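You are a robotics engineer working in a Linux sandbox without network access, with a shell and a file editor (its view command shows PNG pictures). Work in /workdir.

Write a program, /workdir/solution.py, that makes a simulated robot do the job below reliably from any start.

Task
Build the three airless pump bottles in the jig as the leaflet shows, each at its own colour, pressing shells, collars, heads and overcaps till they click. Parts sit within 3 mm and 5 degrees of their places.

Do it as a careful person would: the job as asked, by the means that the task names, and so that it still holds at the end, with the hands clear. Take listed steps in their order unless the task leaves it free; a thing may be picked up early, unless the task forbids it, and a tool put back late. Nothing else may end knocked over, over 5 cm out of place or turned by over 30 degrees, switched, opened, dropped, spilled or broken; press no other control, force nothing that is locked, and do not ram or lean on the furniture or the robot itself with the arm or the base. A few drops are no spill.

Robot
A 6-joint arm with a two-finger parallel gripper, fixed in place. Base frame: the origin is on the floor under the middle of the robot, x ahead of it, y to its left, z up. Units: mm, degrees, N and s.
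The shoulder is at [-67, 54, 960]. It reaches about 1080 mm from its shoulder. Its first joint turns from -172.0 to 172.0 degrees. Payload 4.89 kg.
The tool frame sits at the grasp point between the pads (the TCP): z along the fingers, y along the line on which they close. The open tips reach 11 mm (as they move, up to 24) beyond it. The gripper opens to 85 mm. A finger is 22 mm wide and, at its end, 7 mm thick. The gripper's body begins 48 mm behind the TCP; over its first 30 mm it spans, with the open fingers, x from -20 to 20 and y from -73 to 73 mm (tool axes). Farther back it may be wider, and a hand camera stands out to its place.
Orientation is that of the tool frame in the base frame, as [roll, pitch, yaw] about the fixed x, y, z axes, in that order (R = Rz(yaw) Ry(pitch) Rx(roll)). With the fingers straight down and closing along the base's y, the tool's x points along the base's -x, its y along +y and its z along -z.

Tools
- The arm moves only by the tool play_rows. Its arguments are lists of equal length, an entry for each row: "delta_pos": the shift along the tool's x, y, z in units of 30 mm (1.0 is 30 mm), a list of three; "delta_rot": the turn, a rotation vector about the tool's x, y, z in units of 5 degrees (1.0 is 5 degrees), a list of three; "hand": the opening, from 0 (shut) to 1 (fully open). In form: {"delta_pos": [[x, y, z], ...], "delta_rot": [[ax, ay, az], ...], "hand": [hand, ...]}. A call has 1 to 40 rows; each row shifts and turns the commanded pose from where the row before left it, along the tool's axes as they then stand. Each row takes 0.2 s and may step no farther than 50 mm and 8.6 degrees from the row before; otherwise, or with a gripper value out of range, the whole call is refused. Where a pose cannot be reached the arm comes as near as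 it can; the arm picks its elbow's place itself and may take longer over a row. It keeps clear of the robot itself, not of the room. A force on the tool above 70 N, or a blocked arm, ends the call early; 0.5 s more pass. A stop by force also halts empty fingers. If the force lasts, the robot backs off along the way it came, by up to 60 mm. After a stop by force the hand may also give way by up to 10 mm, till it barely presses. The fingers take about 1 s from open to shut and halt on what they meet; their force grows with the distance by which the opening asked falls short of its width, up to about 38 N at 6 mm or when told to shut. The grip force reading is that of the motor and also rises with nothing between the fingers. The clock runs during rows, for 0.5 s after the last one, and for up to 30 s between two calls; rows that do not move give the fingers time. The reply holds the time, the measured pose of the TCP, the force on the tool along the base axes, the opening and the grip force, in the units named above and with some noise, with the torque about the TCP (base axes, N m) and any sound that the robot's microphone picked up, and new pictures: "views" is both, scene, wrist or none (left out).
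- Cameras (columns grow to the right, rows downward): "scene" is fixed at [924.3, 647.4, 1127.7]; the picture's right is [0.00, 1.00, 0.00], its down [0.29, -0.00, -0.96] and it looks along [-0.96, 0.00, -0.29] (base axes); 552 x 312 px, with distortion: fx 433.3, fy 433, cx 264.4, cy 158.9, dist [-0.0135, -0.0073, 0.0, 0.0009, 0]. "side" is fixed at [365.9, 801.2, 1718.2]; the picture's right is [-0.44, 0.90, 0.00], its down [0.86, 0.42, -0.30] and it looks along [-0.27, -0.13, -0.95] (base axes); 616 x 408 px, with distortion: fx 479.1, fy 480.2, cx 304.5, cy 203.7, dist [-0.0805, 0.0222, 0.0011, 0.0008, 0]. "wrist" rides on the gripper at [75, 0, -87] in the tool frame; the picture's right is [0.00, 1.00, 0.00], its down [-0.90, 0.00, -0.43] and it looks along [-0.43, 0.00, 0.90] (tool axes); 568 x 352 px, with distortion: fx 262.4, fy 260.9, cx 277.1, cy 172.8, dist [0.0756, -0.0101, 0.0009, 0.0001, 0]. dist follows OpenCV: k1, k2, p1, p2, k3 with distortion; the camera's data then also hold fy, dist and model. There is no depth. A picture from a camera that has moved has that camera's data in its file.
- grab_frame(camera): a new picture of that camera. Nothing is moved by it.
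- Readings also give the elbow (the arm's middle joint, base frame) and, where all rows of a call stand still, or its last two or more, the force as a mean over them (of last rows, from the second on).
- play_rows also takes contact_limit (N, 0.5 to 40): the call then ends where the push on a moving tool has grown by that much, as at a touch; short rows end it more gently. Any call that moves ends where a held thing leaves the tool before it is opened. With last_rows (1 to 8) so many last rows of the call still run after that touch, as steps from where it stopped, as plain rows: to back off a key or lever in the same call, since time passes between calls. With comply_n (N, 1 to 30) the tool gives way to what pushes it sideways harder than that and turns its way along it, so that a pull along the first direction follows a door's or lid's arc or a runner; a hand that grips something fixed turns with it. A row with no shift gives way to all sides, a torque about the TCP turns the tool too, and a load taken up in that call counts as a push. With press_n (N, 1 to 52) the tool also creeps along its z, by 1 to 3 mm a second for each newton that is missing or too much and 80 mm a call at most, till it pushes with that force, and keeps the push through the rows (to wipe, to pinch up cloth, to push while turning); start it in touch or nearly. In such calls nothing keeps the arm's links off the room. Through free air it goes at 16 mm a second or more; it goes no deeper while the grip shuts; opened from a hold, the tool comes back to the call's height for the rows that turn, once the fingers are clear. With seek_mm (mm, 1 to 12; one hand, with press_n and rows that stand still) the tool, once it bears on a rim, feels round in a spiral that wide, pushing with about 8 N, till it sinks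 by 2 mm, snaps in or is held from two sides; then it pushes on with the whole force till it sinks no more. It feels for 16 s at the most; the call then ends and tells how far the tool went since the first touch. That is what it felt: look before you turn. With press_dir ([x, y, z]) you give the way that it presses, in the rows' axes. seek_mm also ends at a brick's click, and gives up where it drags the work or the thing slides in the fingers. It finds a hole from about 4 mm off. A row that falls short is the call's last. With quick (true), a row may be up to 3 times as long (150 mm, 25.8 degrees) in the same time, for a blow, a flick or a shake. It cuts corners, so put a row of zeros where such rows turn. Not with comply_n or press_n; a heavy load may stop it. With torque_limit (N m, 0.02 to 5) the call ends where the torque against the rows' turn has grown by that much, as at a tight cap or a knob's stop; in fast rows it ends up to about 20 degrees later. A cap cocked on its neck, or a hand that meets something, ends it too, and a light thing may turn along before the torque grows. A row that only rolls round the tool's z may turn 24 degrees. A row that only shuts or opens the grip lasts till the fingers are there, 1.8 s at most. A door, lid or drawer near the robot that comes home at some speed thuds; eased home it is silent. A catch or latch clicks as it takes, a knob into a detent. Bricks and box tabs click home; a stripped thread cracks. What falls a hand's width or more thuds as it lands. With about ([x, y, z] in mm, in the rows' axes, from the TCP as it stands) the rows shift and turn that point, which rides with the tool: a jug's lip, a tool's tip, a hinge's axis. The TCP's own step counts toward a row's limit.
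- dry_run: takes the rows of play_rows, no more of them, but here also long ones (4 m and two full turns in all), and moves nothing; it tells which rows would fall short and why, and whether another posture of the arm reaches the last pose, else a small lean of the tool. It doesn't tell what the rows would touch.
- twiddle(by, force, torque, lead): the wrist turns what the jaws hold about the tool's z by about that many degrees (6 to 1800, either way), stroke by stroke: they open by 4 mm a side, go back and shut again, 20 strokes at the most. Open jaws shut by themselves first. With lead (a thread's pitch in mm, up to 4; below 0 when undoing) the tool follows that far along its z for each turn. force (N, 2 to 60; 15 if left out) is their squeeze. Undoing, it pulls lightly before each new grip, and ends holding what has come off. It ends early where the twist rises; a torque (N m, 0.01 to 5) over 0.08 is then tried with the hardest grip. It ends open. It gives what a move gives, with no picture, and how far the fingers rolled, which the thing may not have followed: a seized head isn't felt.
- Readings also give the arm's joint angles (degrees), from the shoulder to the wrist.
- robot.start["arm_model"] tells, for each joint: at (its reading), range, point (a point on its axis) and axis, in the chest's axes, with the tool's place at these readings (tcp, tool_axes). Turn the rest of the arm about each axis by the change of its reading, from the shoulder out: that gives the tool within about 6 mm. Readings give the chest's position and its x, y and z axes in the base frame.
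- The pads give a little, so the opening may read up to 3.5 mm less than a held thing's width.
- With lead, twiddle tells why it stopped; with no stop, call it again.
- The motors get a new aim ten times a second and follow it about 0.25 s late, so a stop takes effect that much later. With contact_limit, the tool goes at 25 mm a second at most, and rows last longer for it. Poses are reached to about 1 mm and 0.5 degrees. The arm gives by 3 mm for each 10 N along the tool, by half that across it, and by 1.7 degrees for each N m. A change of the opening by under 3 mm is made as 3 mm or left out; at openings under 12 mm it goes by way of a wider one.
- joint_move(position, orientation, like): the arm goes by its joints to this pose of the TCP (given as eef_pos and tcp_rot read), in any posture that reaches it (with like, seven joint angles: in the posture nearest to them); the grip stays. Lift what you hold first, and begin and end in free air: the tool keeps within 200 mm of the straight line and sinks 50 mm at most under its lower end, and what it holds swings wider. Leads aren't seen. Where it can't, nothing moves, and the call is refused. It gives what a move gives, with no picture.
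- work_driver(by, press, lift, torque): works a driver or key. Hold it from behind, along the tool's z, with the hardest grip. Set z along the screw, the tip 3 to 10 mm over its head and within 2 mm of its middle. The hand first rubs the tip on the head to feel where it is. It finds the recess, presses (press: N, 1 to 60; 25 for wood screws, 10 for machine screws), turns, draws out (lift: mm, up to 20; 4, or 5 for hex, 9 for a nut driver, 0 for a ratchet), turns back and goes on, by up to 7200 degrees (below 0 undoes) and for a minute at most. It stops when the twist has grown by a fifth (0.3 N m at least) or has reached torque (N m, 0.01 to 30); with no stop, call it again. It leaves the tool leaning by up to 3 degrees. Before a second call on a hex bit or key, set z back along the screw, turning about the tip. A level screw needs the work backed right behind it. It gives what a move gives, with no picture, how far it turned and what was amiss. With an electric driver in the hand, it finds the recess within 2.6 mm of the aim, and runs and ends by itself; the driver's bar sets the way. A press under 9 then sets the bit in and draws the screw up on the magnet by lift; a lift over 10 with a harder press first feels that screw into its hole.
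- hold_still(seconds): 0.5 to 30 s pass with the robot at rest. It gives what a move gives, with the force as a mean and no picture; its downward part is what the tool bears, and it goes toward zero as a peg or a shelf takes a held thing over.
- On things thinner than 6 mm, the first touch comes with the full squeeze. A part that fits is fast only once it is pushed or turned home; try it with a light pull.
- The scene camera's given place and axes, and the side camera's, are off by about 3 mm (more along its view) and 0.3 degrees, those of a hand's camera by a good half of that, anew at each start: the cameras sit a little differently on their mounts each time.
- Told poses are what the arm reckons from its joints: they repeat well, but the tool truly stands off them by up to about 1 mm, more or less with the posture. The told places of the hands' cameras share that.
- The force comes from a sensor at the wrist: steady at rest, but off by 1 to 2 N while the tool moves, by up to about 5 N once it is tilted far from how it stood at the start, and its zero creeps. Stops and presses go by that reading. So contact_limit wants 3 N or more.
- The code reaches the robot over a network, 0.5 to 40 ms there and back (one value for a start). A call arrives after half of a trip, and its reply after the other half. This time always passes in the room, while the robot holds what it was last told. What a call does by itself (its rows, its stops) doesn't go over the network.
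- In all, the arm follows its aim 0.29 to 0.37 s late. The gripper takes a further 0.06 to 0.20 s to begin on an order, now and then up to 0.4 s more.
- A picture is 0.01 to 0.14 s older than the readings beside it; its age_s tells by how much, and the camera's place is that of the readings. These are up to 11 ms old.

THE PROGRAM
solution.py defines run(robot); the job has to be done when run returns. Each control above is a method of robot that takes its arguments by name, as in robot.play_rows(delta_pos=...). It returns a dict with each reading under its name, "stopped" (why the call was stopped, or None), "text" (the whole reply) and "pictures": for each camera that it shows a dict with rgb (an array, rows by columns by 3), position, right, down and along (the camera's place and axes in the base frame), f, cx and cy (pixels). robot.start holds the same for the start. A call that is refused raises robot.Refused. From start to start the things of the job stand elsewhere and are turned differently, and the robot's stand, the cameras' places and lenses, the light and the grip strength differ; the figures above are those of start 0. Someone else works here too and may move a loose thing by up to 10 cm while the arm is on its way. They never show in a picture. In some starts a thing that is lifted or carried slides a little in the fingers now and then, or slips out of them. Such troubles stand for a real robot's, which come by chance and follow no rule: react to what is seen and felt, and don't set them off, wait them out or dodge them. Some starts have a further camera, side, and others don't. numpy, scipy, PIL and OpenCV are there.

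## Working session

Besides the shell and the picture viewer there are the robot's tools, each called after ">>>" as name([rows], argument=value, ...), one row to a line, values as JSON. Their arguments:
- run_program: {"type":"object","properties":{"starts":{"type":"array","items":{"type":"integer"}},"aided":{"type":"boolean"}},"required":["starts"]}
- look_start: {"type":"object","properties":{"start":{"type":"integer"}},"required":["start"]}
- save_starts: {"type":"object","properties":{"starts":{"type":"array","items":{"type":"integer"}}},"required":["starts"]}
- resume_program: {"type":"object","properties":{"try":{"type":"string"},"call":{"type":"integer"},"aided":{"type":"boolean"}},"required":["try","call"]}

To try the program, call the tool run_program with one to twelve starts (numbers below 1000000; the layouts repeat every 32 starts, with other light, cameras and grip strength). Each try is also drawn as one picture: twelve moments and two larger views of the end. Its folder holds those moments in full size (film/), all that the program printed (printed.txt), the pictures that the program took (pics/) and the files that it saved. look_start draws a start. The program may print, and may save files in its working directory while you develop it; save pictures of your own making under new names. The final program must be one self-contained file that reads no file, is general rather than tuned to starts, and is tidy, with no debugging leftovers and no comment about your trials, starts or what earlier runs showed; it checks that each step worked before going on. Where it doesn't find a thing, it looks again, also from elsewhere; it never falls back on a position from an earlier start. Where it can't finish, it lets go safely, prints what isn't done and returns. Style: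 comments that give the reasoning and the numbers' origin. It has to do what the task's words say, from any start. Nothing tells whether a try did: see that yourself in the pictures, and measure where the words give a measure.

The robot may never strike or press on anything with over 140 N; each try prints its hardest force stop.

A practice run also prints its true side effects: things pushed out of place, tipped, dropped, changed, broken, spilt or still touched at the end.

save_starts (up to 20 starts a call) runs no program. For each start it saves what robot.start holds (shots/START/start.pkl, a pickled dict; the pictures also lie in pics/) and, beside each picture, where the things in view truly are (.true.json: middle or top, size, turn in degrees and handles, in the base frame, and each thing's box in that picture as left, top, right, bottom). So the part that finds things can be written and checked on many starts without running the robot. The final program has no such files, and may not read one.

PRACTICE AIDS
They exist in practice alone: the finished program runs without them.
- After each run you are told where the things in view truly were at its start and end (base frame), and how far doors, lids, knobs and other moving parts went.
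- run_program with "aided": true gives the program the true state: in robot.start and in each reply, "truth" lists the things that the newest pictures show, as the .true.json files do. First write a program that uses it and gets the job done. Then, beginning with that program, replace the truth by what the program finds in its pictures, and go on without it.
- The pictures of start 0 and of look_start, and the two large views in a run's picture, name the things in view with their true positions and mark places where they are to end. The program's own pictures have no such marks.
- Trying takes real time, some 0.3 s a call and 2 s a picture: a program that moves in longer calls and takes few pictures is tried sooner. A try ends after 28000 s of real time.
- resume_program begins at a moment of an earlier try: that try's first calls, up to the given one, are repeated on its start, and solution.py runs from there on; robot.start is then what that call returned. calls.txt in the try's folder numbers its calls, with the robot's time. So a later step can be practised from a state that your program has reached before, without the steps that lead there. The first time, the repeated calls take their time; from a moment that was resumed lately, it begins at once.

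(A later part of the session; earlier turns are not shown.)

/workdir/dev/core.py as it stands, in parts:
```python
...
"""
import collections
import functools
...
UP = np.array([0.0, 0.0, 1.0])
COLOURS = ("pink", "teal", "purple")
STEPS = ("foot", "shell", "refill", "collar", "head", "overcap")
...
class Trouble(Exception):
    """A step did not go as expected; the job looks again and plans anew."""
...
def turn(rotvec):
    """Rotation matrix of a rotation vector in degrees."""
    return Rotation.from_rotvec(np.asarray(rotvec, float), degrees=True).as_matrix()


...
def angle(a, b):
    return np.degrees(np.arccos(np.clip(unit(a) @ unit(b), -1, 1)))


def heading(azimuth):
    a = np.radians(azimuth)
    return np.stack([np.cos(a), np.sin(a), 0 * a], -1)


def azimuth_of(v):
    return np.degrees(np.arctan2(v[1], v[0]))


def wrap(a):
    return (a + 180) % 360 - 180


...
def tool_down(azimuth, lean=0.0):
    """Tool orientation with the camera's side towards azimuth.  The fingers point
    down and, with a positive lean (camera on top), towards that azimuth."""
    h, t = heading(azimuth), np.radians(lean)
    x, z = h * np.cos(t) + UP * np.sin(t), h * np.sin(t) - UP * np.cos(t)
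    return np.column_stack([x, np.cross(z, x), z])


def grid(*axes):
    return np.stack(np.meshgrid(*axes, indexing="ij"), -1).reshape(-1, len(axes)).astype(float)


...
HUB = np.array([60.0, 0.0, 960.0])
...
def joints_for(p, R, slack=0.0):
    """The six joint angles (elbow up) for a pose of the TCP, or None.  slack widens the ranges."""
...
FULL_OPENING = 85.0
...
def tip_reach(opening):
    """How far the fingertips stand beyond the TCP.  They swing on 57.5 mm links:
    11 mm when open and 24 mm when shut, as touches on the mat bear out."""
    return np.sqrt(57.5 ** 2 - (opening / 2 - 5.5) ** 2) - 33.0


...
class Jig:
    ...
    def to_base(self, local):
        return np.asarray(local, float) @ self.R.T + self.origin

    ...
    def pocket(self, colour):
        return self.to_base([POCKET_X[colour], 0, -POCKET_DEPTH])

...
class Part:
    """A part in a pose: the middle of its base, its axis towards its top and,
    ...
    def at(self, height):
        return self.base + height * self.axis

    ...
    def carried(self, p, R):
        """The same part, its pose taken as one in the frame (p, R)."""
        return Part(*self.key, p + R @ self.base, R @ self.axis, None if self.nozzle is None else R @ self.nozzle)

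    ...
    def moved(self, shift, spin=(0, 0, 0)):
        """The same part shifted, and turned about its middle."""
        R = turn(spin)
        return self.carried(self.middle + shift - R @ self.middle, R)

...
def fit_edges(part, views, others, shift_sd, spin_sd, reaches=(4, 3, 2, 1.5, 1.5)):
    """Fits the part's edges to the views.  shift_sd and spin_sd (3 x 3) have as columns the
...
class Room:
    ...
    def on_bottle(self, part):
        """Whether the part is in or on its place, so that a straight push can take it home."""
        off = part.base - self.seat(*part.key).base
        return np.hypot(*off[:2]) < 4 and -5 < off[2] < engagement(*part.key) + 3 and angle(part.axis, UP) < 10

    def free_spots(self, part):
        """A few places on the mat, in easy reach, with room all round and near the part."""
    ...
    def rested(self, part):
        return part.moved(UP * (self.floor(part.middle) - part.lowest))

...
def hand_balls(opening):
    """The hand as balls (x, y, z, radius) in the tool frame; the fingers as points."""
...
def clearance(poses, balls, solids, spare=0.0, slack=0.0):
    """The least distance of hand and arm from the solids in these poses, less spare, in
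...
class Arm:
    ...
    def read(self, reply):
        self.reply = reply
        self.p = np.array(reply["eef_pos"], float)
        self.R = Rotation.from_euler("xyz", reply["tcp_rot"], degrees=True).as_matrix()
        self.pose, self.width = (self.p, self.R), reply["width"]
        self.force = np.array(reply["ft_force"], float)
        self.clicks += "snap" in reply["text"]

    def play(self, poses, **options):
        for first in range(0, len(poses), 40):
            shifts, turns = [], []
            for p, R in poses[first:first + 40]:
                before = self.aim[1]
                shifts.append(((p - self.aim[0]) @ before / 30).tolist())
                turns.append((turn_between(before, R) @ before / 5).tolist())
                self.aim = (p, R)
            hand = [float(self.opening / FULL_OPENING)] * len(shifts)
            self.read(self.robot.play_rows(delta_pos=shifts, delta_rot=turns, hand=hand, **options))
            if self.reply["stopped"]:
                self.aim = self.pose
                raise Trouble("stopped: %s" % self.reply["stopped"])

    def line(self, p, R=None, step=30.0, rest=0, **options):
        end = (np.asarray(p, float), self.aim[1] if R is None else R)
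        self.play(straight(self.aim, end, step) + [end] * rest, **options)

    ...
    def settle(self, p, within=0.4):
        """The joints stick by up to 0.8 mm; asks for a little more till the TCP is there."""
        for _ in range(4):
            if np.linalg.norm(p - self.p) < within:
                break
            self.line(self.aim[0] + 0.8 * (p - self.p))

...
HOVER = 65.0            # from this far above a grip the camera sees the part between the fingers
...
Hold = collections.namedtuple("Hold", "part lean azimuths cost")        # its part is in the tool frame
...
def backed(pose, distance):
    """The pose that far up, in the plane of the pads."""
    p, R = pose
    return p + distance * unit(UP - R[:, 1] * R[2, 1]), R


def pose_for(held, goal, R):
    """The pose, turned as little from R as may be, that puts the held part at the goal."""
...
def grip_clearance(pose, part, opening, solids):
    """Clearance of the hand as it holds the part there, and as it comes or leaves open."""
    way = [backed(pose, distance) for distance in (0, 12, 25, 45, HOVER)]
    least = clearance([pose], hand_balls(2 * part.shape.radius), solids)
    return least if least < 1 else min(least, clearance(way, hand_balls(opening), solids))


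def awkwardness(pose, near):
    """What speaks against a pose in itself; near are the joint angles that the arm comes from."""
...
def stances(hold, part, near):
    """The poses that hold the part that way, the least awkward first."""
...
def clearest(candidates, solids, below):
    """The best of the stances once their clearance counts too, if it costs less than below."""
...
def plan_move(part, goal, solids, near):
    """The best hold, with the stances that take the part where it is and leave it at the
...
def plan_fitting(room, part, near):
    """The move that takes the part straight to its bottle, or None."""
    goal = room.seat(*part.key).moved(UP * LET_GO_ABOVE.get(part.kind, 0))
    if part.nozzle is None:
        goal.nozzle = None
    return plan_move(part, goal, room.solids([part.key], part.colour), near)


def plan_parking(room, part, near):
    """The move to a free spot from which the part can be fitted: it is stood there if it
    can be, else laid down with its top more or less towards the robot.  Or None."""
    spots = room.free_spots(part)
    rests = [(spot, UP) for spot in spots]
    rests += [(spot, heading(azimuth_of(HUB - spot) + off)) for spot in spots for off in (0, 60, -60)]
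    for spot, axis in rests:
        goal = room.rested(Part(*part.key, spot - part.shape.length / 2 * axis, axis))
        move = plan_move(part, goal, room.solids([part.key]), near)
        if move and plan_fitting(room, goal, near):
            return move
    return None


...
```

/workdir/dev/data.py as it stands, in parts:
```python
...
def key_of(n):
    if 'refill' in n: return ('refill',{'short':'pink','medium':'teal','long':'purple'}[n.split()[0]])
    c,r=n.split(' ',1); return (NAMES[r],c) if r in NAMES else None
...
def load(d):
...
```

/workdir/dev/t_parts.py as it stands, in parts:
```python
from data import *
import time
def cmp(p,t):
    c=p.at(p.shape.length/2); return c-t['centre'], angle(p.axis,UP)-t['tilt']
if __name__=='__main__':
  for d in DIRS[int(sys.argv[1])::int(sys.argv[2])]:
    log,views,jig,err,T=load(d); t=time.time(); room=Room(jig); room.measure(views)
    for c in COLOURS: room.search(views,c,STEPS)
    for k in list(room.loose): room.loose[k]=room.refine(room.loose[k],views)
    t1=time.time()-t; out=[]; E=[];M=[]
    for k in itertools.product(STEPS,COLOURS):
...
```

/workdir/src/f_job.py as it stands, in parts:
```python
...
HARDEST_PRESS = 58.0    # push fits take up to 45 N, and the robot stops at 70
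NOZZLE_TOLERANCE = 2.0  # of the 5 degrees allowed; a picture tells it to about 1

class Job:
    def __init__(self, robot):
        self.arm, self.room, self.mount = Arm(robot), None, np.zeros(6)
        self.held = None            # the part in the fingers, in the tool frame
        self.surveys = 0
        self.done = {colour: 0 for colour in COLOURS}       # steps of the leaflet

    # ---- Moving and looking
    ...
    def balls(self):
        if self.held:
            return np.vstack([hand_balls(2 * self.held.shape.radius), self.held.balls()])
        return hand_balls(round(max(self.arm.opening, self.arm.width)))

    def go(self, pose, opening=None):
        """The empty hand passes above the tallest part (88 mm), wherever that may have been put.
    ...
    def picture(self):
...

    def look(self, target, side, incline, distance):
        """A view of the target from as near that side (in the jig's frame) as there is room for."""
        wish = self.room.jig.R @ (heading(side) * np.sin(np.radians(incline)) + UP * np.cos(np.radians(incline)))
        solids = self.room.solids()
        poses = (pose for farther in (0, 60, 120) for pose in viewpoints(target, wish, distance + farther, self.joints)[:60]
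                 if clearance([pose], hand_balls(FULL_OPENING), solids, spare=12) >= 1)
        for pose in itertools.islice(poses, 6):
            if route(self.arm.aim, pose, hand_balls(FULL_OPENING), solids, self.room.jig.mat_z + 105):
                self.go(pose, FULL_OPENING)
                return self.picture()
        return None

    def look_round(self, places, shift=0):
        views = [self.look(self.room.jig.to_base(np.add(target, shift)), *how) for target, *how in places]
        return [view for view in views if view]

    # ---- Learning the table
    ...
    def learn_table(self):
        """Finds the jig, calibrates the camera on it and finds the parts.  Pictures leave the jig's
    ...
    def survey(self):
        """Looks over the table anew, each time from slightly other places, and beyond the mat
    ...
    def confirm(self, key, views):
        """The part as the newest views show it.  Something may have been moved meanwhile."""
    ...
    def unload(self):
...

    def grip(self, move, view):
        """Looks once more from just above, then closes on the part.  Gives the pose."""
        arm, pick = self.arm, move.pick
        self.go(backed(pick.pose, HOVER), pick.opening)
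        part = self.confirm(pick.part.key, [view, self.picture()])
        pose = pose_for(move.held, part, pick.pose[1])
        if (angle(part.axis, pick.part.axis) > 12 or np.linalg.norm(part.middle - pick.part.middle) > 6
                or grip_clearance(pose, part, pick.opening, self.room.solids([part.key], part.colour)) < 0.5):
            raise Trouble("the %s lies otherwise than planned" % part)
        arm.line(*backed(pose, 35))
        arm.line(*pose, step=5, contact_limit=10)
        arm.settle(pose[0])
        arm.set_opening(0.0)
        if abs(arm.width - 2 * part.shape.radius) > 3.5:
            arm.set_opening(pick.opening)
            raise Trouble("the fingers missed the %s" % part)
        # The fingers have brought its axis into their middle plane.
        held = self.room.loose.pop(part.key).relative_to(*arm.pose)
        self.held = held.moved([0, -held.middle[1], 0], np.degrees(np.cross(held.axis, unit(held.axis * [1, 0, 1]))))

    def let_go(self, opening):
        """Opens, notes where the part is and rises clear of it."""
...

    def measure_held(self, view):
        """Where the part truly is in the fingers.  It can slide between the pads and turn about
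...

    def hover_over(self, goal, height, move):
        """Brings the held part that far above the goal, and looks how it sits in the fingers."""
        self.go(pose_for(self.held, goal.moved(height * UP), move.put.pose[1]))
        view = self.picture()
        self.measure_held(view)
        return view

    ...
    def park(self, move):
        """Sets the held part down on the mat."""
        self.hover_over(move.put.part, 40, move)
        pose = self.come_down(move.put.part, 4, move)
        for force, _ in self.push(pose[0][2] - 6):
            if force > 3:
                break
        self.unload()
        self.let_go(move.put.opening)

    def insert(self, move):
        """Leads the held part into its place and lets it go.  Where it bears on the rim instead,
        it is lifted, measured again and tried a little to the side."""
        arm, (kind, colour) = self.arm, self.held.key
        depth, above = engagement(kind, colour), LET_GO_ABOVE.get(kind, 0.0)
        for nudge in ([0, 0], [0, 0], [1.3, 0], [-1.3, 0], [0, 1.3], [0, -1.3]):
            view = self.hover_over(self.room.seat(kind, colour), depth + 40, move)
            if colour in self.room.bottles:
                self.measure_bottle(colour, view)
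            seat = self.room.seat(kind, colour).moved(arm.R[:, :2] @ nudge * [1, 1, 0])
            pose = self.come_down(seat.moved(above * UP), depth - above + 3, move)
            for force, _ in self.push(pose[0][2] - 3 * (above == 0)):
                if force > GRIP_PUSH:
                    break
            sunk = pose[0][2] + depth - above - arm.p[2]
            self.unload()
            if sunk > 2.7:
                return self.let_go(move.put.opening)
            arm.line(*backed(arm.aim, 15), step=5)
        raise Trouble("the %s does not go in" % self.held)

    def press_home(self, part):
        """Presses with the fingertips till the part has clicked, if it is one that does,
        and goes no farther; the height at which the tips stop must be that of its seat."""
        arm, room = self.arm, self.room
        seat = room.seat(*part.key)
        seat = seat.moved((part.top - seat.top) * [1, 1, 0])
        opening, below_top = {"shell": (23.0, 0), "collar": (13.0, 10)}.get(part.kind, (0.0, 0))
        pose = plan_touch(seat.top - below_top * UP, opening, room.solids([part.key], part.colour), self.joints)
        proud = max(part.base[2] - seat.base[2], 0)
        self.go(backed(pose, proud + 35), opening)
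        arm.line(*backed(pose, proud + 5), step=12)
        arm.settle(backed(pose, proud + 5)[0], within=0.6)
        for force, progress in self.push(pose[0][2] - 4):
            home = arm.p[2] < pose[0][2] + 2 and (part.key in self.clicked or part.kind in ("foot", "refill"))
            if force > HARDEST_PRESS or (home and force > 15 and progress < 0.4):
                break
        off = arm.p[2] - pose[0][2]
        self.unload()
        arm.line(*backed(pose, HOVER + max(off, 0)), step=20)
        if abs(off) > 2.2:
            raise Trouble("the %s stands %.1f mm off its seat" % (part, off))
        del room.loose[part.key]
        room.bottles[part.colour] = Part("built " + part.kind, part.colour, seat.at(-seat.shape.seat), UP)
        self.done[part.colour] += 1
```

```bash
cd /workdir; python3 - <<'E'
p='src/e_grips.py'; s=open(p).read()
a=s.index('def plan_parking')
s=s[:a]+'''def rests(room, part):
    """Poses for the part on free spots: standing, or else lying with its top more or less
    towards the robot, from where a leaning hand can take it."""
    spots = room.free_spots(part)
    places = [(spot, UP) for spot in spots]
    places += [(spot, heading(azimuth_of(HUB - spot) + off)) for spot in spots for off in (0, 60, -60)]
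    return [room.rested(Part(*part.key, spot - part.shape.length / 2 * axis, axis)) for spot, axis in places]


def plan_parking(room, part, near):
    """The move to a free spot from which the part can be fitted, or None."""
    for goal in rests(room, part):
        move = plan_move(part, goal, room.solids([part.key]), near)
        if move and plan_fitting(room, goal, near):
            return move
    return None


def plan_putting_down(room, held, pose, near):
    """The stance that leaves a part on a free spot, however it is held; or None."""
    hold = Hold(held, np.degrees(np.arctan2(held.axis[0], -held.axis[2])), np.arange(0, 360, 15), 0.0)
    puts = (clearest(stances(hold, goal, near), room.solids(), np.inf) for goal in rests(room, held.carried(*pose)))
    return next(filter(None, puts), None)


def plan_touch(spot, opening, solids, near):
    """The pose in which the fingertips touch a level face at the spot: upright if that
    is in reach, else leaning, with their lowest edge on it."""
    poses = [(spot - R @ [-11 * np.sign(lean), 0, tip_reach(opening)], R)
             for azimuth, lean in grid(np.arange(0, 360, 15), [0, 8, -8, 15, -15, 25, -25]) for R in [tool_down(azimuth, lean)]]
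    for pose in sorted(poses, key=lambda pose: awkwardness(pose, near) + 0.5 * (pose[1][2, 0] != 0)):
        if clearance([backed(pose, distance) for distance in (3, 20, 40, HOVER)], hand_balls(opening), solids) >= 1.5:
            return pose
    raise Trouble("no room to press")
'''
open(p,'w').write(s)

p='src/d_arm.py'; s=open(p).read()
s=s.replace('''            self.read(self.robot.play_rows(delta_pos=shifts, delta_rot=turns, hand=hand, **options))
            if self.reply["stopped"]:
                self.aim = self.pose
                raise Trouble("stopped: %s" % self.reply["stopped"])''','''            try:
                self.read(self.robot.play_rows(delta_pos=shifts, delta_rot=turns, hand=hand, **options))
                stopped = self.reply["stopped"]
            except self.robot.Refused as refusal:
                stopped = refusal
            if stopped:
                self.aim = self.pose
                raise Trouble("stopped: %s" % stopped)''')
open(p,'w').write(s)

p='src/f_job.py'; s=open(p).read()
s=s.replace('''        self.surveys = 0
        self.done = {colour: 0 for colour in COLOURS}       # steps of the leaflet
''','''        self.surveys, self.unsure = 0, False
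        self.done = {colour: 0 for colour in COLOURS}       # steps of the leaflet
        self.clicked, self.rounds, self.faults = set(), collections.Counter(), {}
''')
s=s.replace("hand_balls(round(max(self.arm.opening, self.arm.width)))","hand_balls(self.arm.opening)")
s=s.replace('''        """Looks once more from just above, then closes on the part.  Gives the pose."""''','''        """Looks once more from just above, then closes on the part."""''')
a=s.index('    def hover_over'); b=s.index('    def insert')
s=s[:a]+'''    def hover_over(self, goal, height, put):
        """Brings the held part that far above the goal, and looks how it sits in the fingers."""
        self.go(pose_for(self.held, goal.moved(height * UP), put.pose[1]))
        view = self.picture()
        self.measure_held(view)
        return view

    def come_down(self, goal, height, put):
        """Lowers the part to that far above the goal, and gives the pose that reaches the goal."""
        arm, pose = self.arm, pose_for(self.held, goal, put.pose[1])
        arm.line(pose[0] + height * UP, pose[1], step=12)
        arm.settle(goal.base + height * UP - arm.R @ self.held.base, within=0.3)
        return pose

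    def put_down(self, put):
        """Sets the held part on the mat, by feel from 12 mm up in case it has slid."""
        self.go(pose_for(self.held, put.part.moved(30 * UP), put.pose[1]))
        pose = self.come_down(put.part, 12, put)
        for force, _ in self.push(pose[0][2] - 8):
            if force > 3:
                break
        self.unload()
        self.let_go(put.opening)

'''+s[b:]
s=s.replace("def insert(self, move):","def insert(self, put):").replace("depth + 40, move)","depth + 40, put)")
s=s.replace('''            seat = self.room.seat(kind, colour).moved(arm.R[:, :2] @ nudge * [1, 1, 0])
            pose = self.come_down(seat.moved(above * UP), depth - above + 3, move)
''','''            goal = self.room.seat(kind, colour).moved(arm.R[:, :2] @ nudge * [1, 1, 0] + above * UP)
            solids = self.room.solids(working_on=colour)
            if grip_clearance(pose_for(self.held, goal, put.pose[1]), goal, put.opening, solids) < 0:
                raise Trouble("the %s has slid too far in the fingers" % goal)
            pose = self.come_down(goal, depth - above + 3, put)
''').replace("self.let_go(move.put.opening)","self.let_go(put.opening)")
a=s.index('    def press_home')
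s=s[:a]+'''    def press_home(self, part, clicks_before):
        """Presses with the fingertips till the part has clicked, if it is one that does,
        and goes no farther; the height at which the tips stop must be that of its seat.
        They are apart on a shell's rim and beside a collar's stem, else shut."""
        arm, room = self.arm, self.room
        seat = room.seat(*part.key)
        seat = seat.moved((part.top - seat.top) * [1, 1, 0])
        opening, below_top = {"shell": (23.0, 0), "collar": (13.0, 10)}.get(part.kind, (0.0, 0))
        pose = plan_touch(seat.top - below_top * UP, opening, room.solids([part.key], part.colour), self.joints)
        proud = max(part.base[2] - seat.base[2], 0)
        self.go(backed(pose, proud + 35), opening)
        arm.line(*backed(pose, proud + 5), step=12)
        arm.settle(backed(pose, proud + 5)[0], within=0.6)
        for force, progress in self.push(pose[0][2] - 4):
            if arm.clicks > clicks_before or part.kind in ("foot", "refill"):
                self.clicked.add(part.key)
            at_rest = arm.p[2] < pose[0][2] + 2 and force > 15 and progress < 0.4
            if force > HARDEST_PRESS or (at_rest and part.key in self.clicked):
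                break
        off = arm.p[2] - pose[0][2]
        self.unload()
        arm.line(*backed(pose, HOVER + max(off, 0)), step=20)
        room.loose[part.key] = seat.moved(max(off - 2, 0) * UP)
        if abs(off) > 2.2:
            raise Trouble("the %s stands %.1f mm off its seat" % (part, off))
        if part.key not in self.clicked:
            # One that is at its seat after a second hardest press has clicked unheard.
            self.clicked.add(part.key)
            raise Trouble("the %s has not clicked" % part)

    def twist_nozzle(self, colour):
        """Looks at a head on its bottle, and turns it towards the labels if it is off."""
        key, arm, room = ("head", colour), self.arm, self.room
        view = self.look(room.loose[key].top, -90, 0, 160)
        head = self.confirm(key, [view])
        if head.nozzle is None:
            raise Trouble("the %s's nozzle is not to be seen" % head)
        off = wrap(room.jig.yaw - 90 - azimuth_of(head.nozzle))
        if abs(off) < NOZZLE_TOLERANCE + 0.3 * self.rounds[key]:
            return False
        spin = np.clip(off, -60, 60) * UP
        move = plan_move(head, head.moved(np.zeros(3), spin), room.solids([key], colour), self.joints)
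        if not move:
            raise Trouble("no room to turn the %s" % head)
        self.grip(move, view)
        turned = self.held.carried(*arm.aim).moved(np.zeros(3), spin)
        arm.line(turned.base - turn(spin) @ arm.aim[1] @ self.held.base, turn(spin) @ arm.aim[1], step=5, rest=1)
        self.let_go(move.put.opening)
        return True

    # ---- The order of the work

    def choose(self, keys):
        """The part to take next and its planner: one of these that can be fitted, else one that
        can be put where that is possible, else a neighbour that is in their way."""
        room = self.room
        wanted = [room.loose[key] for key in keys if key in room.loose]
        gaps = {part: min(np.linalg.norm(part.middle - other.middle) for other in wanted)
                for part in room.loose.values() if wanted and part not in wanted}
        neighbours = sorted((part for part in gaps if gaps[part] < 130), key=gaps.get)
        for parts, planner in ((wanted, plan_fitting), (wanted, plan_parking), (neighbours, plan_parking)):
            for part in parts:
                if room.on_bottle(part) or planner(room, part, self.joints):
                    return part, planner
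        self.rounds.update(keys)
        raise Trouble("no way to grip it" if wanted else "it is not to be seen")

    def advance(self, keys):
        """Handles one part: as a rule, from the table till it is home in its bottle."""
        arm, room = self.arm, self.room
        part, planner = self.choose(keys)
        self.rounds.update([part.key] if part.key in keys else keys)
        clicks = arm.clicks
        view = self.look(part.middle, -90, 0, 190)
        part = self.confirm(part.key, [view])
        if not room.on_bottle(part):
            move = planner(room, part, self.joints)
            if not move:
                return
            self.grip(move, view)
            arm.line(*backed(arm.aim, 30), step=10)
            if planner is plan_parking:
                self.hover_over(move.put.part, 30, move.put)
                return self.put_down(move.put)
            self.insert(move.put)
            part = self.confirm(part.key, [self.picture()])
            if not room.on_bottle(part):
                raise Trouble("the %s did not stay in its place" % part)
        self.press_home(part, clicks)
        if part.kind == "head" and self.twist_nozzle(part.colour):
            return
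        seat = room.loose.pop(part.key)
        room.bottles[part.colour] = Part("built " + part.kind, part.colour, seat.at(-seat.shape.seat), UP)
        self.done[part.colour] += 1

    def free_hand(self):
        """Rises out of whatever went wrong, and sets down a part that is still in the fingers."""
        arm = self.arm
        if self.held and arm.width < self.held.shape.radius:
            self.held = None
        if joints_for(*backed(arm.aim, 40)) is not None:
            arm.line(*backed(arm.aim, 40), step=10)
        if self.held:
            put = plan_putting_down(self.room, self.held, arm.pose, self.joints)
            if not put:
                raise Trouble("no place to put the %s down" % self.held)
            self.put_down(put)

    def build(self):
        """Each step is done for all bottles before the next.  After any trouble the table is
        looked over anew; a bottle whose part has had its rounds is left as it is."""
        for step, kind in enumerate(STEPS):
            while True:
                keys = [(kind, colour) for colour in COLOURS if self.done[colour] == step]
                keys = sorted((key for key in keys if self.rounds[key] < MOST_ROUNDS), key=self.rounds.__getitem__)
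                if not keys:
                    break
                try:
                    if self.unsure:
                        self.recover(keys)
                    self.advance(keys)
                except Trouble as trouble:
                    self.unsure = True
                    self.faults.update({key: trouble for key in keys})

    def recover(self, keys):
        try:
            self.free_hand()
            self.survey()
        except Trouble:
            self.rounds.update(keys)
            raise
        self.unsure = False

    def finish(self):
        """Takes the hand clear and gives what is left undone."""
        self.free_hand()
        self.look(self.room.jig.to_base([0, 0, 60]), -90, 30, 320)
        return ["the %s bottle lacks its %s and what follows (%s)"
                % (colour, STEPS[step], self.faults.get((STEPS[step], colour), "too many tries"))
                for colour, step in self.done.items() if step < len(STEPS)]


def run(robot):
    job = Job(robot)
    try:
        job.learn_table()
        job.build()
        undone = job.finish()
    except Trouble as trouble:
        undone = [str(trouble)]
    print("Not done: " + "; ".join(undone) if undone else "All three bottles are built.")
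'''
s=s.replace('''NOZZLE_TOLERANCE = 2.0 ''','''MOST_ROUNDS = 8         # for one part; a slip takes two or three
NOZZLE_TOLERANCE = 1.7 ''')
s=s.replace('''                self.go(pose, FULL_OPENING)
                return self.picture()
        return None
''','''                self.go(pose, FULL_OPENING)
                return self.picture()
        raise Trouble("no place to look from")
''').replace('''        views = [self.look(self.room.jig.to_base(np.add(target, shift)), *how) for target, *how in places]
        return [view for view in views if view]
''','''        views = []
        for target, *how in places:
            with contextlib.suppress(Trouble):
                views.append(self.look(self.room.jig.to_base(np.add(target, shift)), *how))
        return views
''')
open(p,'w').write(s)
E
sed -i 's/^import collections/import collections\nimport contextlib/' src/a_base.py
cat > dev/dbg.py <<'E'
"""dev wrapper: traces the job into trace.txt and logs replies"""
import sys,pickle,time,traceback
import numpy as np
import core
from core import *
from data import key_of
np.set_printoptions(precision=1,suppress=True,linewidth=200)
class Spy:
    def __init__(s,robot):
        s.r=robot; s.start=robot.start; s.Refused=robot.Refused; s.log=[]; s.T={}; s.t=0; s.n=0; s.note(robot.start)
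    def note(s,o):
        s.t=o.get('time',s.t)
        if o.get('pictures'): s.T={key_of(t['name']):t for t in o.get('truth',[])}
        e={k:v for k,v in o.items() if k!='pictures'}
        e['pictures']={k:{a:b for a,b in p.items() if a!='rgb'} for k,p in (o.get('pictures') or {}).items()}
        s.log.append(e)
    def play_rows(s,**k):
        o=s.r.play_rows(**k); s.n+=1; s.note(o)
        h=[l for l in o['text'].split('\n') if l.startswith('heard')]
        if h or o['stopped']: say('      !',*h,o['stopped'] or '')
        return o
    def __getattr__(s,n): return getattr(s.r,n)
S=None; F=None; STATE={}
def say(*a): print('%4d %6.1f'%(S.n,S.t),*a,file=F,flush=True)
def vs(part):
    t=S.T.get(part.key)
    if not t: return ''
    x=' dnoz %.1f'%wrap(azimuth_of(part.nozzle)-t['yaw']+90) if part.nozzle is not None and part.axis[2]>.9 else ''
    return 'err %s dtilt %.1f%s'%(part.at(part.shape.length/2)-t['centre'],angle(part.axis,UP)-t['tilt'],x)
def hook(cls,name,before=None,after=None):
    f=getattr(cls,name)
    def g(*a,**k):
        c=before(*a,**k) if before else None
        r=f(*a,**k)
        if after: after(c,r,*a,**k)
        return r
    setattr(cls,name,g)
def snap(job,tag):
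    STATE[S.n,tag]=pickle.dumps(({k:v for k,v in job.__dict__.items() if k!='arm'},job.arm.aim,job.arm.opening,job.arm.clicks))
def install():
    oi=Trouble.__init__
    def ti(self,*a):
        oi(self,*a); say('TROUBLE',*a); print('%d %.0fs'%(S.n,S.t),str(a[0])[:90])
    Trouble.__init__=ti
    hook(Job,'learn_table',after=lambda c,r,j:say('table',j.room.jig.origin,'%.1f'%j.room.jig.yaw,np.round(j.mount,2),len(j.room.loose),'match',np.round(sorted(p.match for p in j.room.loose.values())[:3],2).tolist()))
    hook(Job,'feel_jig',after=lambda c,r,j:say('felt %.1f seen %.1f'%(r,j.room.jig.origin[2])))
    hook(Job,'survey',after=lambda c,r,j:say('survey',len(j.room.loose)+sum(j.done.values()),[(str(p),round(p.match,2)) for p in j.room.loose.values() if p.match<.45 or p.axis[2]<.99]))
    hook(Job,'advance',before=lambda j,k:(snap(j,'advance'),say('== advance',k[0][0],[c for _,c in k]))[0])
    hook(Job,'recover',before=lambda j,k:snap(j,'recover'))
    hook(Room,'stray_colour',after=lambda c,r,*a:STATE.__setitem__('stray',r))
    hook(Job,'confirm',before=lambda j,k,v:(snap(j,'confirm'),j.room.loose[k])[1],after=lambda c,r,j,k,v:say('  confirm',r,'m %.2f'%r.match,'moved',r.middle-c.middle,'tilt %.0f'%angle(r.axis,UP),'stray %.0f'%STATE['stray'],vs(r),'' if r.nozzle is None else 'noz %.1f'%wrap(azimuth_of(r.nozzle)-j.room.jig.yaw+90)))
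    def g(j,m,v): say('  grip lean %.0f cost %.1f/%.1f open %.0f'%(np.degrees(np.arctan2(m.held.axis[0],-m.held.axis[2])),m.pick.cost,m.put.cost,m.pick.opening),m.held.base)
    hook(Job,'grip',before=g,after=lambda c,r,j,m,v:say('  gripped w %.1f'%j.arm.width,'F',j.arm.force))
    hook(Job,'measure_held',before=lambda j,v:(snap(j,'held'),j.held)[1],after=lambda c,r,j,v:say('  held shift',j.held.middle-c.middle,'turn %.1f'%angle(j.held.axis,c.axis),'m %.2f'%fit_edges(j.held.carried(*j.arm.pose),[v],[],np.eye(3)*.01,np.eye(3)*.01,(1.5,)).match,vs(j.held.carried(*j.arm.pose))))
    hook(Job,'measure_bottle',before=lambda j,c,v:j.room.bottles[c],after=lambda c,r,j,k,v:say('  bottle shift',j.room.bottles[k].base-c.base,'off pocket',j.room.bottles[k].base-j.room.jig.pocket(k),'m %.2f'%fit_edges(j.room.bottles[k],[v],j.room.solids([c.key])[1:]+(j.held.carried(*j.arm.pose).solids() if j.held else []),np.eye(3)*.01,np.eye(3)*.01,(1.5,)).match))
    op=Job.push
    def push(j,floor):
        rec=[]; z=j.arm.force.copy(); c=j.arm.clicks
        try:
            for f,p in op(j,floor):
                rec.append('%.1f:%.0f%s'%(j.arm.p[2]-floor,f,'*'*(j.arm.clicks-c))); c=j.arm.clicks; side=(j.arm.force-z)[:2]; yield f,p
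        finally: say('    push',' '.join(rec),side if rec else '')
    Job.push=push
    hook(Job,'press_home',before=lambda j,p,c:say('  press',p))
def start(robot):
    global S,F
    S=Spy(robot); F=open('trace.txt','w'); install(); return S
def dump():
    pickle.dump(S.log,open('log.pkl','wb')); pickle.dump(STATE,open('state.pkl','wb'))
def run(robot):
    s=start(robot)
    try: core.run(s)
    except Exception: print(traceback.format_exc()[-900:])
    finally: dump()
def resume(robot,folder,n,tag='advance'):
    s=start(robot); s.n=n; job=Job(s); d,aim,op,cl=pickle.loads(pickle.load(open(folder+'/state.pkl','rb'))[n,tag])
    job.__dict__.update(d); job.arm.aim,job.arm.opening,job.arm.clicks=aim,op,cl
    return job
E
cat > solution.py <<'E'
import sys
sys.path.insert(0,'/workdir/dev')
from dbg import run
E
bash dev/build.sh; cd dev; python3 -c "import dbg"; python3 -m pyflakes core.py 2>&1 | head; bash par.sh t_parts.py;  bash par.sh t_plan.py | grep 43
```

```text
python3.13: No module named pyflakes
start33 19s med err 0.7 match [0.62, 0.74]
start36 19s med err 1.0 match [0.6, 0.69]
start43 18s med err 0.2 match [0.58, 0.75]
start52 19s med err 0.6 match [0.51, 0.65]
start59 18s med err 0.9 match [0.62, 0.74]
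start34 18s med err 0.8 match [0.49, 0.66]
start41 20s med err 0.6 match [0.5, 0.59]
start48 19s med err 0.5 match [0.6, 0.75]
start57 20s med err 1.3 match [0.47, 0.64]
start61 17s med err 1.8 match [0.57, 0.64]
```

```bash
cd /workdir/dev; tail -5 /tmp/a.txt /tmp/b.txt
```

```text
tail: option used in invalid context -- 5
```

>>> run_program(starts=[0], aided=true)

```text
start 0: the program ran to its end; ended at 1694 s after 1102 calls; force stops 0; side effects: none; picture: runs/014_start0/film.png
truly, at the start (base frame, mm): pink bottle foot middle [141.0, 661.0, 759.0], turned 45.0 degrees; short refill middle [13.0, 905.0, 776.0], turned -28.0 degrees; teal bottle foot middle [194.0, 715.0, 759.0], turned 45.0 degrees; medium refill middle [-14.0, 856.0, 782.0], turned -10.0 degrees; purple bottle foot middle [131.0, 582.0, 759.0], turned 14.0 degrees; long refill middle [-191.0, 567.0, 792.0], turned -139.0 degrees; pink outer shell middle [-150.0, 604.0, 766.0], turned 99.0 degrees; pink pump collar middle [249.0, 745.0, 767.0], turned -136.0 degrees; pink pump head middle [141.0, 783.0, 756.0], turned 161.0 degrees; pink overcap middle [-52.0, 531.0, 763.0], turned -98.0 degrees; teal outer shell middle [-39.0, 673.0, 766.0], turned 132.0 degrees; teal pump collar middle [60.0, 689.0, 767.0], turned -9.0 degrees; teal pump head middle [112.0, 720.0, 756.0], turned 71.0 degrees; teal overcap middle [255.0, 906.0, 763.0], turned 172.0 degrees; purple outer shell middle [-110.0, 709.0, 766.0], turned 49.0 degrees; purple pump collar middle [194.0, 822.0, 767.0], turned 45.0 degrees
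truly, at the end (base frame, mm): pink bottle foot middle [-18.0, 762.0, 771.0], turned 77.0 degrees; short refill middle [-18.0, 762.0, 810.0], turned -73.0 degrees; teal bottle foot middle [38.0, 819.0, 771.0], turned 73.0 degrees; medium refill middle [38.0, 819.0, 816.0], turned -12.0 degrees; purple bottle foot middle [94.0, 875.0, 771.0], turned -43.0 degrees; long refill middle [-203.0, 578.0, 792.0], turned -135.0 degrees; pink outer shell middle [-18.0, 762.0, 802.0], turned -119.0 degrees; pink pump collar middle [-18.0, 762.0, 839.0], turned -105.0 degrees; pink pump head middle [-18.0, 762.0, 860.0], turned 46.0 degrees; pink overcap middle [-18.0, 762.0, 858.0], turned -143.0 degrees; teal outer shell middle [38.0, 819.0, 808.0], turned -114.0 degrees; teal pump collar middle [38.0, 819.0, 851.0], turned -45.0 degrees; teal pump head middle [38.0, 819.0, 872.0], turned 44.0 degrees; teal overcap middle [38.0, 819.0, 870.0], turned -83.0 degrees; purple outer shell middle [94.0, 875.0, 818.0], turned -40.0 degrees; purple pump collar middle [194.0, 822.0, 767.0], turned 45.0 degrees
59 122s something has moved near the pink foot
213 362s stopped: stopped in row 5: the held thing left the tool; the commanded pose is now the mea
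427 657s no clear way
472 735s no clear way
517 810s no clear way
563 889s no clear way
607 965s no clear way
649 1040s no clear way
694 1117s no clear way
740 1195s no clear way
912 1429s the pink head's nozzle is not to be seen
Not done: the purple bottle lacks its refill and what follows (no clear way)
```

```bash
cd /workdir; cut -c1-210 runs/014_start0/trace.txt | head -150
```

```text
  31   78.5     push 7.9:-0 5.1:3 5.1:10 [ 0.4 -2.3]
  32   79.6 felt 767.8 seen 768.6
  32   79.6 table [ 36.8 817.4 767.9] 45.0 [ 0.2  0.8  1.4 -0.  -0.2 -0.1] 18 match [0.62, 0.63, 0.63]
  32   79.6 == advance foot ['pink', 'teal', 'purple']
  34   87.7   confirm pink foot m 0.85 moved [ 0.1 -0.2  0.1] tilt 0 stray 0 err [-0.5 -0.6  0.2] dtilt 0.0 
  34   87.7   grip lean 0 cost 0.0/0.0 open 52 [ 0.   0.  31.1]
  36   93.7   confirm pink foot m 0.78 moved [-0.1 -0.1  0.5] tilt 0 stray 0 err [-0.6 -0.7  0.7] dtilt 0.1 
  43  102.9   gripped w 35.6 F [-0.3 -0.1  0.3]
  46  107.6   held shift [0.2 0.2 0.4] turn 0.3 m 0.66 err [ 0.5 -0.7  0.7] dtilt 0.1
  54  115.7     push 4.9:-0 0.7:-0 -1.2:1 [0.6 0. ]
  59  121.6 TROUBLE something has moved near the pink foot
  78  157.2 survey 18 [('pink shell', np.float64(0.66)), ('teal shell', np.float64(0.63)), ('purple shell', np.float64(0.6))]
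  78  157.2 == advance foot ['teal', 'purple', 'pink']
  80  176.1   confirm teal foot m 0.77 moved [0.  0.  0.1] tilt 0 stray 0 err [-0.1 -0.6  0.1] dtilt 0.0 
  80  176.1   grip lean 0 cost 0.1/0.0 open 52 [ 0.   0.  31.1]
  82  182.6   confirm teal foot m 0.74 moved [-0.2  0.   0.1] tilt 0 stray 0 err [-0.3 -0.6  0.2] dtilt 0.1 
  89  191.6   gripped w 36.0 F [-0.6  0.   0.6]
  92  196.5   held shift [-0.3  0.5  0.3] turn 0.1 m 0.64 err [-0.3 -0.4  0.3] dtilt 0.3
  98  202.8     push 5.2:0 1.0:0 -0.8:0 [-0.4  0.5]
 103  208.5   confirm teal foot m 0.53 moved [ 1.  -1.2 -1.2] tilt 0 stray 0 err [ 0.8 -1.5  1.4] dtilt 0.3 
 103  208.5   press teal foot
 114  220.1     push 7.5:-0 4.1:-0 3.7:6 3.7:12 3.6:16 [-1.3 -5.4]
 116  222.7 == advance foot ['purple', 'pink']
 118  228.7   confirm purple foot m 0.73 moved [-0.3 -0.1  0.2] tilt 0 stray 0 err [-1.2 -0.7  0.1] dtilt 0.0 
 118  228.7   grip lean 0 cost 0.1/0.1 open 52 [ 0.   0.  31.1]
 120  234.9   confirm purple foot m 0.69 moved [ 0.1 -0.  -0.2] tilt 0 stray 0 err [-1.1 -0.7 -0.1] dtilt 0.0 
 127  244.1   gripped w 35.6 F [ 0.  -0.1  0.3]
 130  249.6   held shift [-0.1  0.5 -0. ] turn 0.6 m 0.58 err [0.3 0.2 0.5] dtilt 0.7
 135  255.0     push 4.8:-0 0.5:0 -1.6:1 [-0.3 -0.4]
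 140  260.9   confirm purple foot m 0.46 moved [-0.2 -0.6 -0.6] tilt 0 stray 0 err [-0.4 -0.2  1.3] dtilt 0.1 
 140  260.9   press purple foot
 148  269.8     push 7.5:0 3.9:0 3.8:7 3.7:10 3.7:16 [-0.9 -4.2]
 150  272.4 == advance foot ['pink']
 152  275.5   confirm pink foot m 0.75 moved [-0.   0.6  1.3] tilt 1 stray 0 err [-0.  -0.3  1.2] dtilt 0.7 
 152  275.5   press pink foot
 160  285.2     push 8.2:0 3.9:0 3.7:6 3.7:12 3.6:16 [ 0.8 -4.5]
 162  287.8 == advance shell ['pink', 'teal', 'purple']
 164  291.6   confirm pink shell m 0.76 moved [-0.3  0.5 -0. ] tilt 90 stray 0 err [-0.7 -0.6  0.2] dtilt -0.1 
 164  291.6   grip lean -45 cost 1.3/1.4 open 52 [15.6  0.  30.7]
 166  295.9   confirm pink shell m 0.76 moved [-0.1 -0.   0.4] tilt 90 stray 0 err [-0.8 -0.6  0.6] dtilt -0.0 
 171  303.0   gripped w 36.0 F [-0.7  0.5 -0.4]
 174  309.4   held shift [-0.7  0.6 -0.3] turn 1.1 m 0.61 err [ 0.1 -0.3 -0.3] dtilt 0.8
 174  309.4   bottle shift [-0.1 -0.   0. ] off pocket [-0.3  0.8  0. ] m 0.67
 184  319.3     push 9.3:0 5.5:0 4.0:6 3.7:12 3.6:16 [ 2.5 -2.5]
 189  325.2   confirm pink shell m 0.61 moved [-0.5 -0.3 -0.9] tilt 2 stray 39 err [ 0.1 -0.  -0.3] dtilt 1.8 
 189  325.2   press pink shell
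 197  335.5       ! heard: snap 
 198  336.4     push 7.3:-1 4.9:3 4.5:9 4.3:13 3.3:17* 3.2:22 [ 0.1 -1.4]
 200  339.0 == advance shell ['teal', 'purple']
 202  343.6   confirm teal shell m 0.69 moved [ 0.   0.2 -0.6] tilt 90 stray 0 err [-0.3 -0.2 -0. ] dtilt -0.1 
 202  343.6   grip lean -65 cost 1.5/2.9 open 52 [37.2  0.  36.5]
 204  349.8   confirm teal shell m 0.71 moved [-0.   0.   0.3] tilt 90 stray 0 err [-0.3 -0.2  0.3] dtilt -0.2 
 211  358.6   gripped w 35.6 F [-0.4  0.2 -1.3]
 213  361.7       ! stopped in row 5: the held thing left the tool; the commanded pose is now the measured one
 213  361.7 TROUBLE stopped: stopped in row 5: the held thing left the tool; the commanded pose is now the measured one
 232  395.9 survey 18 [('teal shell', np.float64(0.63)), ('purple shell', np.float64(0.65))]
 232  395.9 == advance shell ['purple', 'teal']
 234  408.5   confirm purple shell m 0.68 moved [ 0.3  0.4 -0.1] tilt 90 stray 0 err [-0.3 -0.7  0. ] dtilt -0.1 
 234  408.5   grip lean -55 cost 0.8/2.0 open 52 [32.8  0.  38.1]
 236  412.7   confirm purple shell m 0.68 moved [ 0.  -0.1  0.1] tilt 90 stray 0 err [-0.3 -0.8  0.1] dtilt -0.2 
 243  421.7   gripped w 36.0 F [-0.2  0.2 -2.1]
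 246  428.6   held shift [-0.1  0.4  0.2] turn 0.9 m 0.58 err [-0.4 -0.5  1. ] dtilt 1.0
 246  428.6   bottle shift [-0.3  0.1  0. ] off pocket [-0.  -0.1  0. ] m 0.60
 256  438.5     push 10.0:0 6.0:0 4.9:6 4.7:11 4.4:17 [-0.6 -1.4]
 261  444.4   confirm purple shell m 0.70 moved [-1.1  0.2 -0.3] tilt 1 stray 0 err [-0.8  0.1  0.5] dtilt 1.4 
 261  444.4   press purple shell
 272  457.8       ! heard: snap 
 273  458.7     push 7.5:-0 5.3:2 4.9:9 4.7:12 4.5:17 4.4:20 4.2:24 3.1:28* 3.0:32 [-0.7 -2.8]
 275  461.3 == advance shell ['teal']
 277  465.8   confirm teal shell m 0.68 moved [ 0.   0.  -0.1] tilt 90 stray 0 err [-0.7 -0.8  0. ] dtilt -0.1 
 277  465.8   grip lean -45 cost 1.6/1.4 open 52 [14.1  0.  29.3]
 279  471.8   confirm teal shell m 0.62 moved [ 0.2  0.4 -0.1] tilt 90 stray 0 err [-0.5 -0.5 -0. ] dtilt -0.1 
 286  481.0   gripped w 35.6 F [-0.4  0.5 -1.8]
 289  488.1   held shift [-0.3  0.5 -0.1] turn 0.9 m 0.52 err [-0.6  0.1  0.7] dtilt -0.1
 289  488.1   bottle shift [-0.7  0.5  0. ] off pocket [ 0.2 -0.3  0. ] m 0.60
 299  498.0     push 9.2:-0 5.1:-0 4.2:7 4.0:10 3.8:16 [-1.8 -2.1]
 304  503.9   confirm teal shell m 0.59 moved [-0.5 -0.  -0.5] tilt 0 stray 0 err [-0.9 -0.5 -0.1] dtilt 0.4 
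 304  503.9   press teal shell
 313  516.2       ! heard: snap 
 314  517.1     push 7.6:-1 5.0:2 4.6:8 4.6:12 4.4:16 3.3:20* 3.1:26 [-0.8 -3.9]
 316  519.8 == advance refill ['pink', 'teal', 'purple']
 318  524.0   confirm pink refill m 0.76 moved [ 0.9 -0.1  0.3] tilt 0 stray 0 err [-0.2 -0.6  0.2] dtilt 0.0 
 318  524.0   grip lean 8 cost 0.1/0.1 open 43 [-4.3  0.  46.6]
 320  528.4   confirm pink refill m 0.78 moved [-0.1  0.   0.1] tilt 0 stray 0 err [-0.3 -0.6  0.3] dtilt 0.1 
 327  537.1   gripped w 26.7 F [-0.3 -0.4  0.2]
 330  542.7   held shift [-0.4  0.2 -0.1] turn 0.2 m 0.60 err [-0.6 -0.8 -0.1] dtilt 0.0
 330  542.7   bottle shift [-0.9 -0.6  0. ] off pocket [-0.3 -0.   0. ] m 0.60
 344  556.2     push 18.3:-0 16.2:4 15.0:7 12.2:8 11.9:14 9.7:15 5.9:15 1.2:14 -1.4:13 [-0.3 -0.6]
 349  562.1   confirm pink refill m 0.77 moved [ 0.5 -0.9 -0.1] tilt 0 stray 0 err [-0.3 -0.7 -0.1] dtilt 0.5 
 349  562.1   press pink refill
 365  577.6     push 33.8:-0 30.4:2 30.2:8 30.0:13 28.1:15 24.4:15 19.8:15 14.8:14 10.0:13 5.5:15 3.0:18 2.9:24 [ 0.4 -2.3]
 367  580.2 == advance refill ['teal', 'purple']
 369  584.8   confirm teal refill m 0.74 moved [0.9 0.1 0.3] tilt 0 stray 0 err [-0.  -1.   0.2] dtilt 0.0 
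 369  584.8   grip lean 0 cost 0.0/0.0 open 43 [ 0.   0.  58.9]
 371  589.6   confirm teal refill m 0.74 moved [-0.2 -0.1  0.5] tilt 0 stray 0 err [-0.2 -1.1  0.7] dtilt 0.2 
 378  598.4   gripped w 26.4 F [-0.4 -0.5  0.2]
 381  602.8   held shift [ 0.1 -0.1  0.1] turn 0.2 m 0.61 err [ 0.2 -0.2 -0. ] dtilt 0.1
 381  602.8   bottle shift [0.5 0.7 0. ] off pocket [0.6 1.  0. ] m 0.62
 396  617.2     push 30.4:0 27.8:3 26.3:7 23.8:7 21.8:11 18.7:11 14.7:11 9.7:11 4.9:10 0.3:11 -2.0:11 [-0.1 -1.3]
 401  622.9   confirm teal refill m 0.70 moved [-0.2 -1.2 -0. ] tilt 1 stray 0 err [-0.3 -0.8  0.7] dtilt -0.0 
 401  622.9   press teal refill
 416  637.3     push 32.0:0 29.0:3 28.8:9 27.7:11 24.7:11 20.3:12 15.2:11 10.5:11 5.3:11 3.4:16 3.2:21 [-0.1 -0.3]
 418  639.9 == advance refill ['purple']
 420  645.2   confirm purple refill m 0.72 moved [ 0.6  0.3 -0. ] tilt 0 stray 0 err [ 0.1 -0.7  0.1] dtilt 0.0 
 420  645.2   grip lean 0 cost 0.0/0.1 open 43 [ 0.   0.  78.9]
 422  649.6   confirm purple refill m 0.75 moved [-0.1 -0.   0.4] tilt 0 stray 0 err [-0.  -0.7  0.5] dtilt 0.1 
 426  655.7   gripped w 26.4 F [-0.2 -0.7 -0.1]
 427  657.2 TROUBLE no clear way
 438  668.8     push 17.8:0 13.7:-0 9.4:-0 8.6:10 [ 0.8 -3.2]
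 460  707.9 survey 18 []
 460  707.9 == advance refill ['purple']
 462  720.2   confirm purple refill m 0.72 moved [-0.1  0.4 -0.4] tilt 0 stray 0 err [ 0.3 -1.   0.2] dtilt 0.0 
 462  720.2   grip lean 0 cost 0.1/0.1 open 43 [ 0.   0.  78.9]
 464  725.0   confirm purple refill m 0.74 moved [-0.1  0.1  0.3] tilt 0 stray 0 err [ 0.2 -1.   0.4] dtilt 0.1 
 471  733.6   gripped w 26.7 F [ 0.  -0.9  0.4]
 472  735.1 TROUBLE no clear way
 483  746.6     push 18.0:-0 14.5:-0 10.4:-0 8.3:6 [ 0.5 -0.6]
 505  784.1 survey 18 []
 505  784.1 == advance refill ['purple']
 507  795.5   confirm purple refill m 0.72 moved [ 0.3  0.3 -0.2] tilt 0 stray 0 err [-0.5 -0.6  0.2] dtilt 0.0 
 507  795.5   grip lean 0 cost 0.1/0.1 open 43 [ 0.   0.  78.9]
 509  800.0   confirm purple refill m 0.73 moved [-0.  -0.1 -0.1] tilt 0 stray 0 err [-0.5 -0.7  0.1] dtilt 0.1 
 516  809.2   gripped w 26.4 F [-0.1 -1.4  0.2]
 517  810.5 TROUBLE no clear way
 528  822.0     push 17.5:0 13.4:0 9.0:0 8.0:9 [ 0.  -1.1]
 551  862.9 survey 18 []
 551  862.9 == advance refill ['purple']
 553  873.9   confirm purple refill m 0.73 moved [-0.   0.5 -0.2] tilt 0 stray 0 err [-0.4 -0.8  0.2] dtilt 0.0 
 553  873.9   grip lean 0 cost 0.1/0.1 open 43 [ 0.   0.  78.9]
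 555  878.6   confirm purple refill m 0.75 moved [-0.1 -0.   0.1] tilt 0 stray 0 err [-0.5 -0.9  0.2] dtilt 0.0 
 562  887.4   gripped w 26.7 F [ 0.  -1.1  0.7]
 563  888.9 TROUBLE no clear way
 574  900.6     push 17.2:-1 13.2:-0 9.2:-0 8.2:8 [ 0.4 -1.7]
 597  939.6 survey 18 []
 597  939.6 == advance refill ['purple']
 599  951.8   confirm purple refill m 0.72 moved [ 0.2  0.4 -0.3] tilt 0 stray 0 err [ 0.2 -0.9  0.2] dtilt 0.0 
 599  951.8   grip lean 0 cost 0.1/0.1 open 43 [ 0.   0.  78.9]
 601  956.3   confirm purple refill m 0.72 moved [-0.  -0.3 -0.2] tilt 0 stray 0 err [ 0.1 -1.2  0. ] dtilt 0.1 
 606  963.7   gripped w 26.4 F [ 0.7 -0.8  0.4]
 607  965.2 TROUBLE no clear way
 618  976.9     push 17.4:-0 14.3:-0 10.0:0 8.0:5 [ 0.2 -0.7]
 640 1015.8 survey 18 []
 640 1015.8 == advance refill ['purple']
 642 1028.0   confirm purple refill m 0.73 moved [ 0.1  0.3 -0.2] tilt 0 stray 0 err [-0.6 -0.8  0.1] dtilt 0.0 
 642 1028.0   grip lean 0 cost 0.1/0.1 open 43 [ 0.   0.  78.9]
 644 1032.6   confirm purple refill m 0.73 moved [ 0.1 -0.2 -0.2] tilt 0 stray 0 err [-0.5 -1.  -0.1] dtilt 0.1 
 648 1038.7   gripped w 26.1 F [ 0.4 -0.9  0.2]
 649 1040.2 TROUBLE no clear way
 660 1051.7     push 17.7:-0 14.1:-0 9.8:1 7.9:7 [ 0.7 -0.6]
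 682 1090.7 survey 18 []
```

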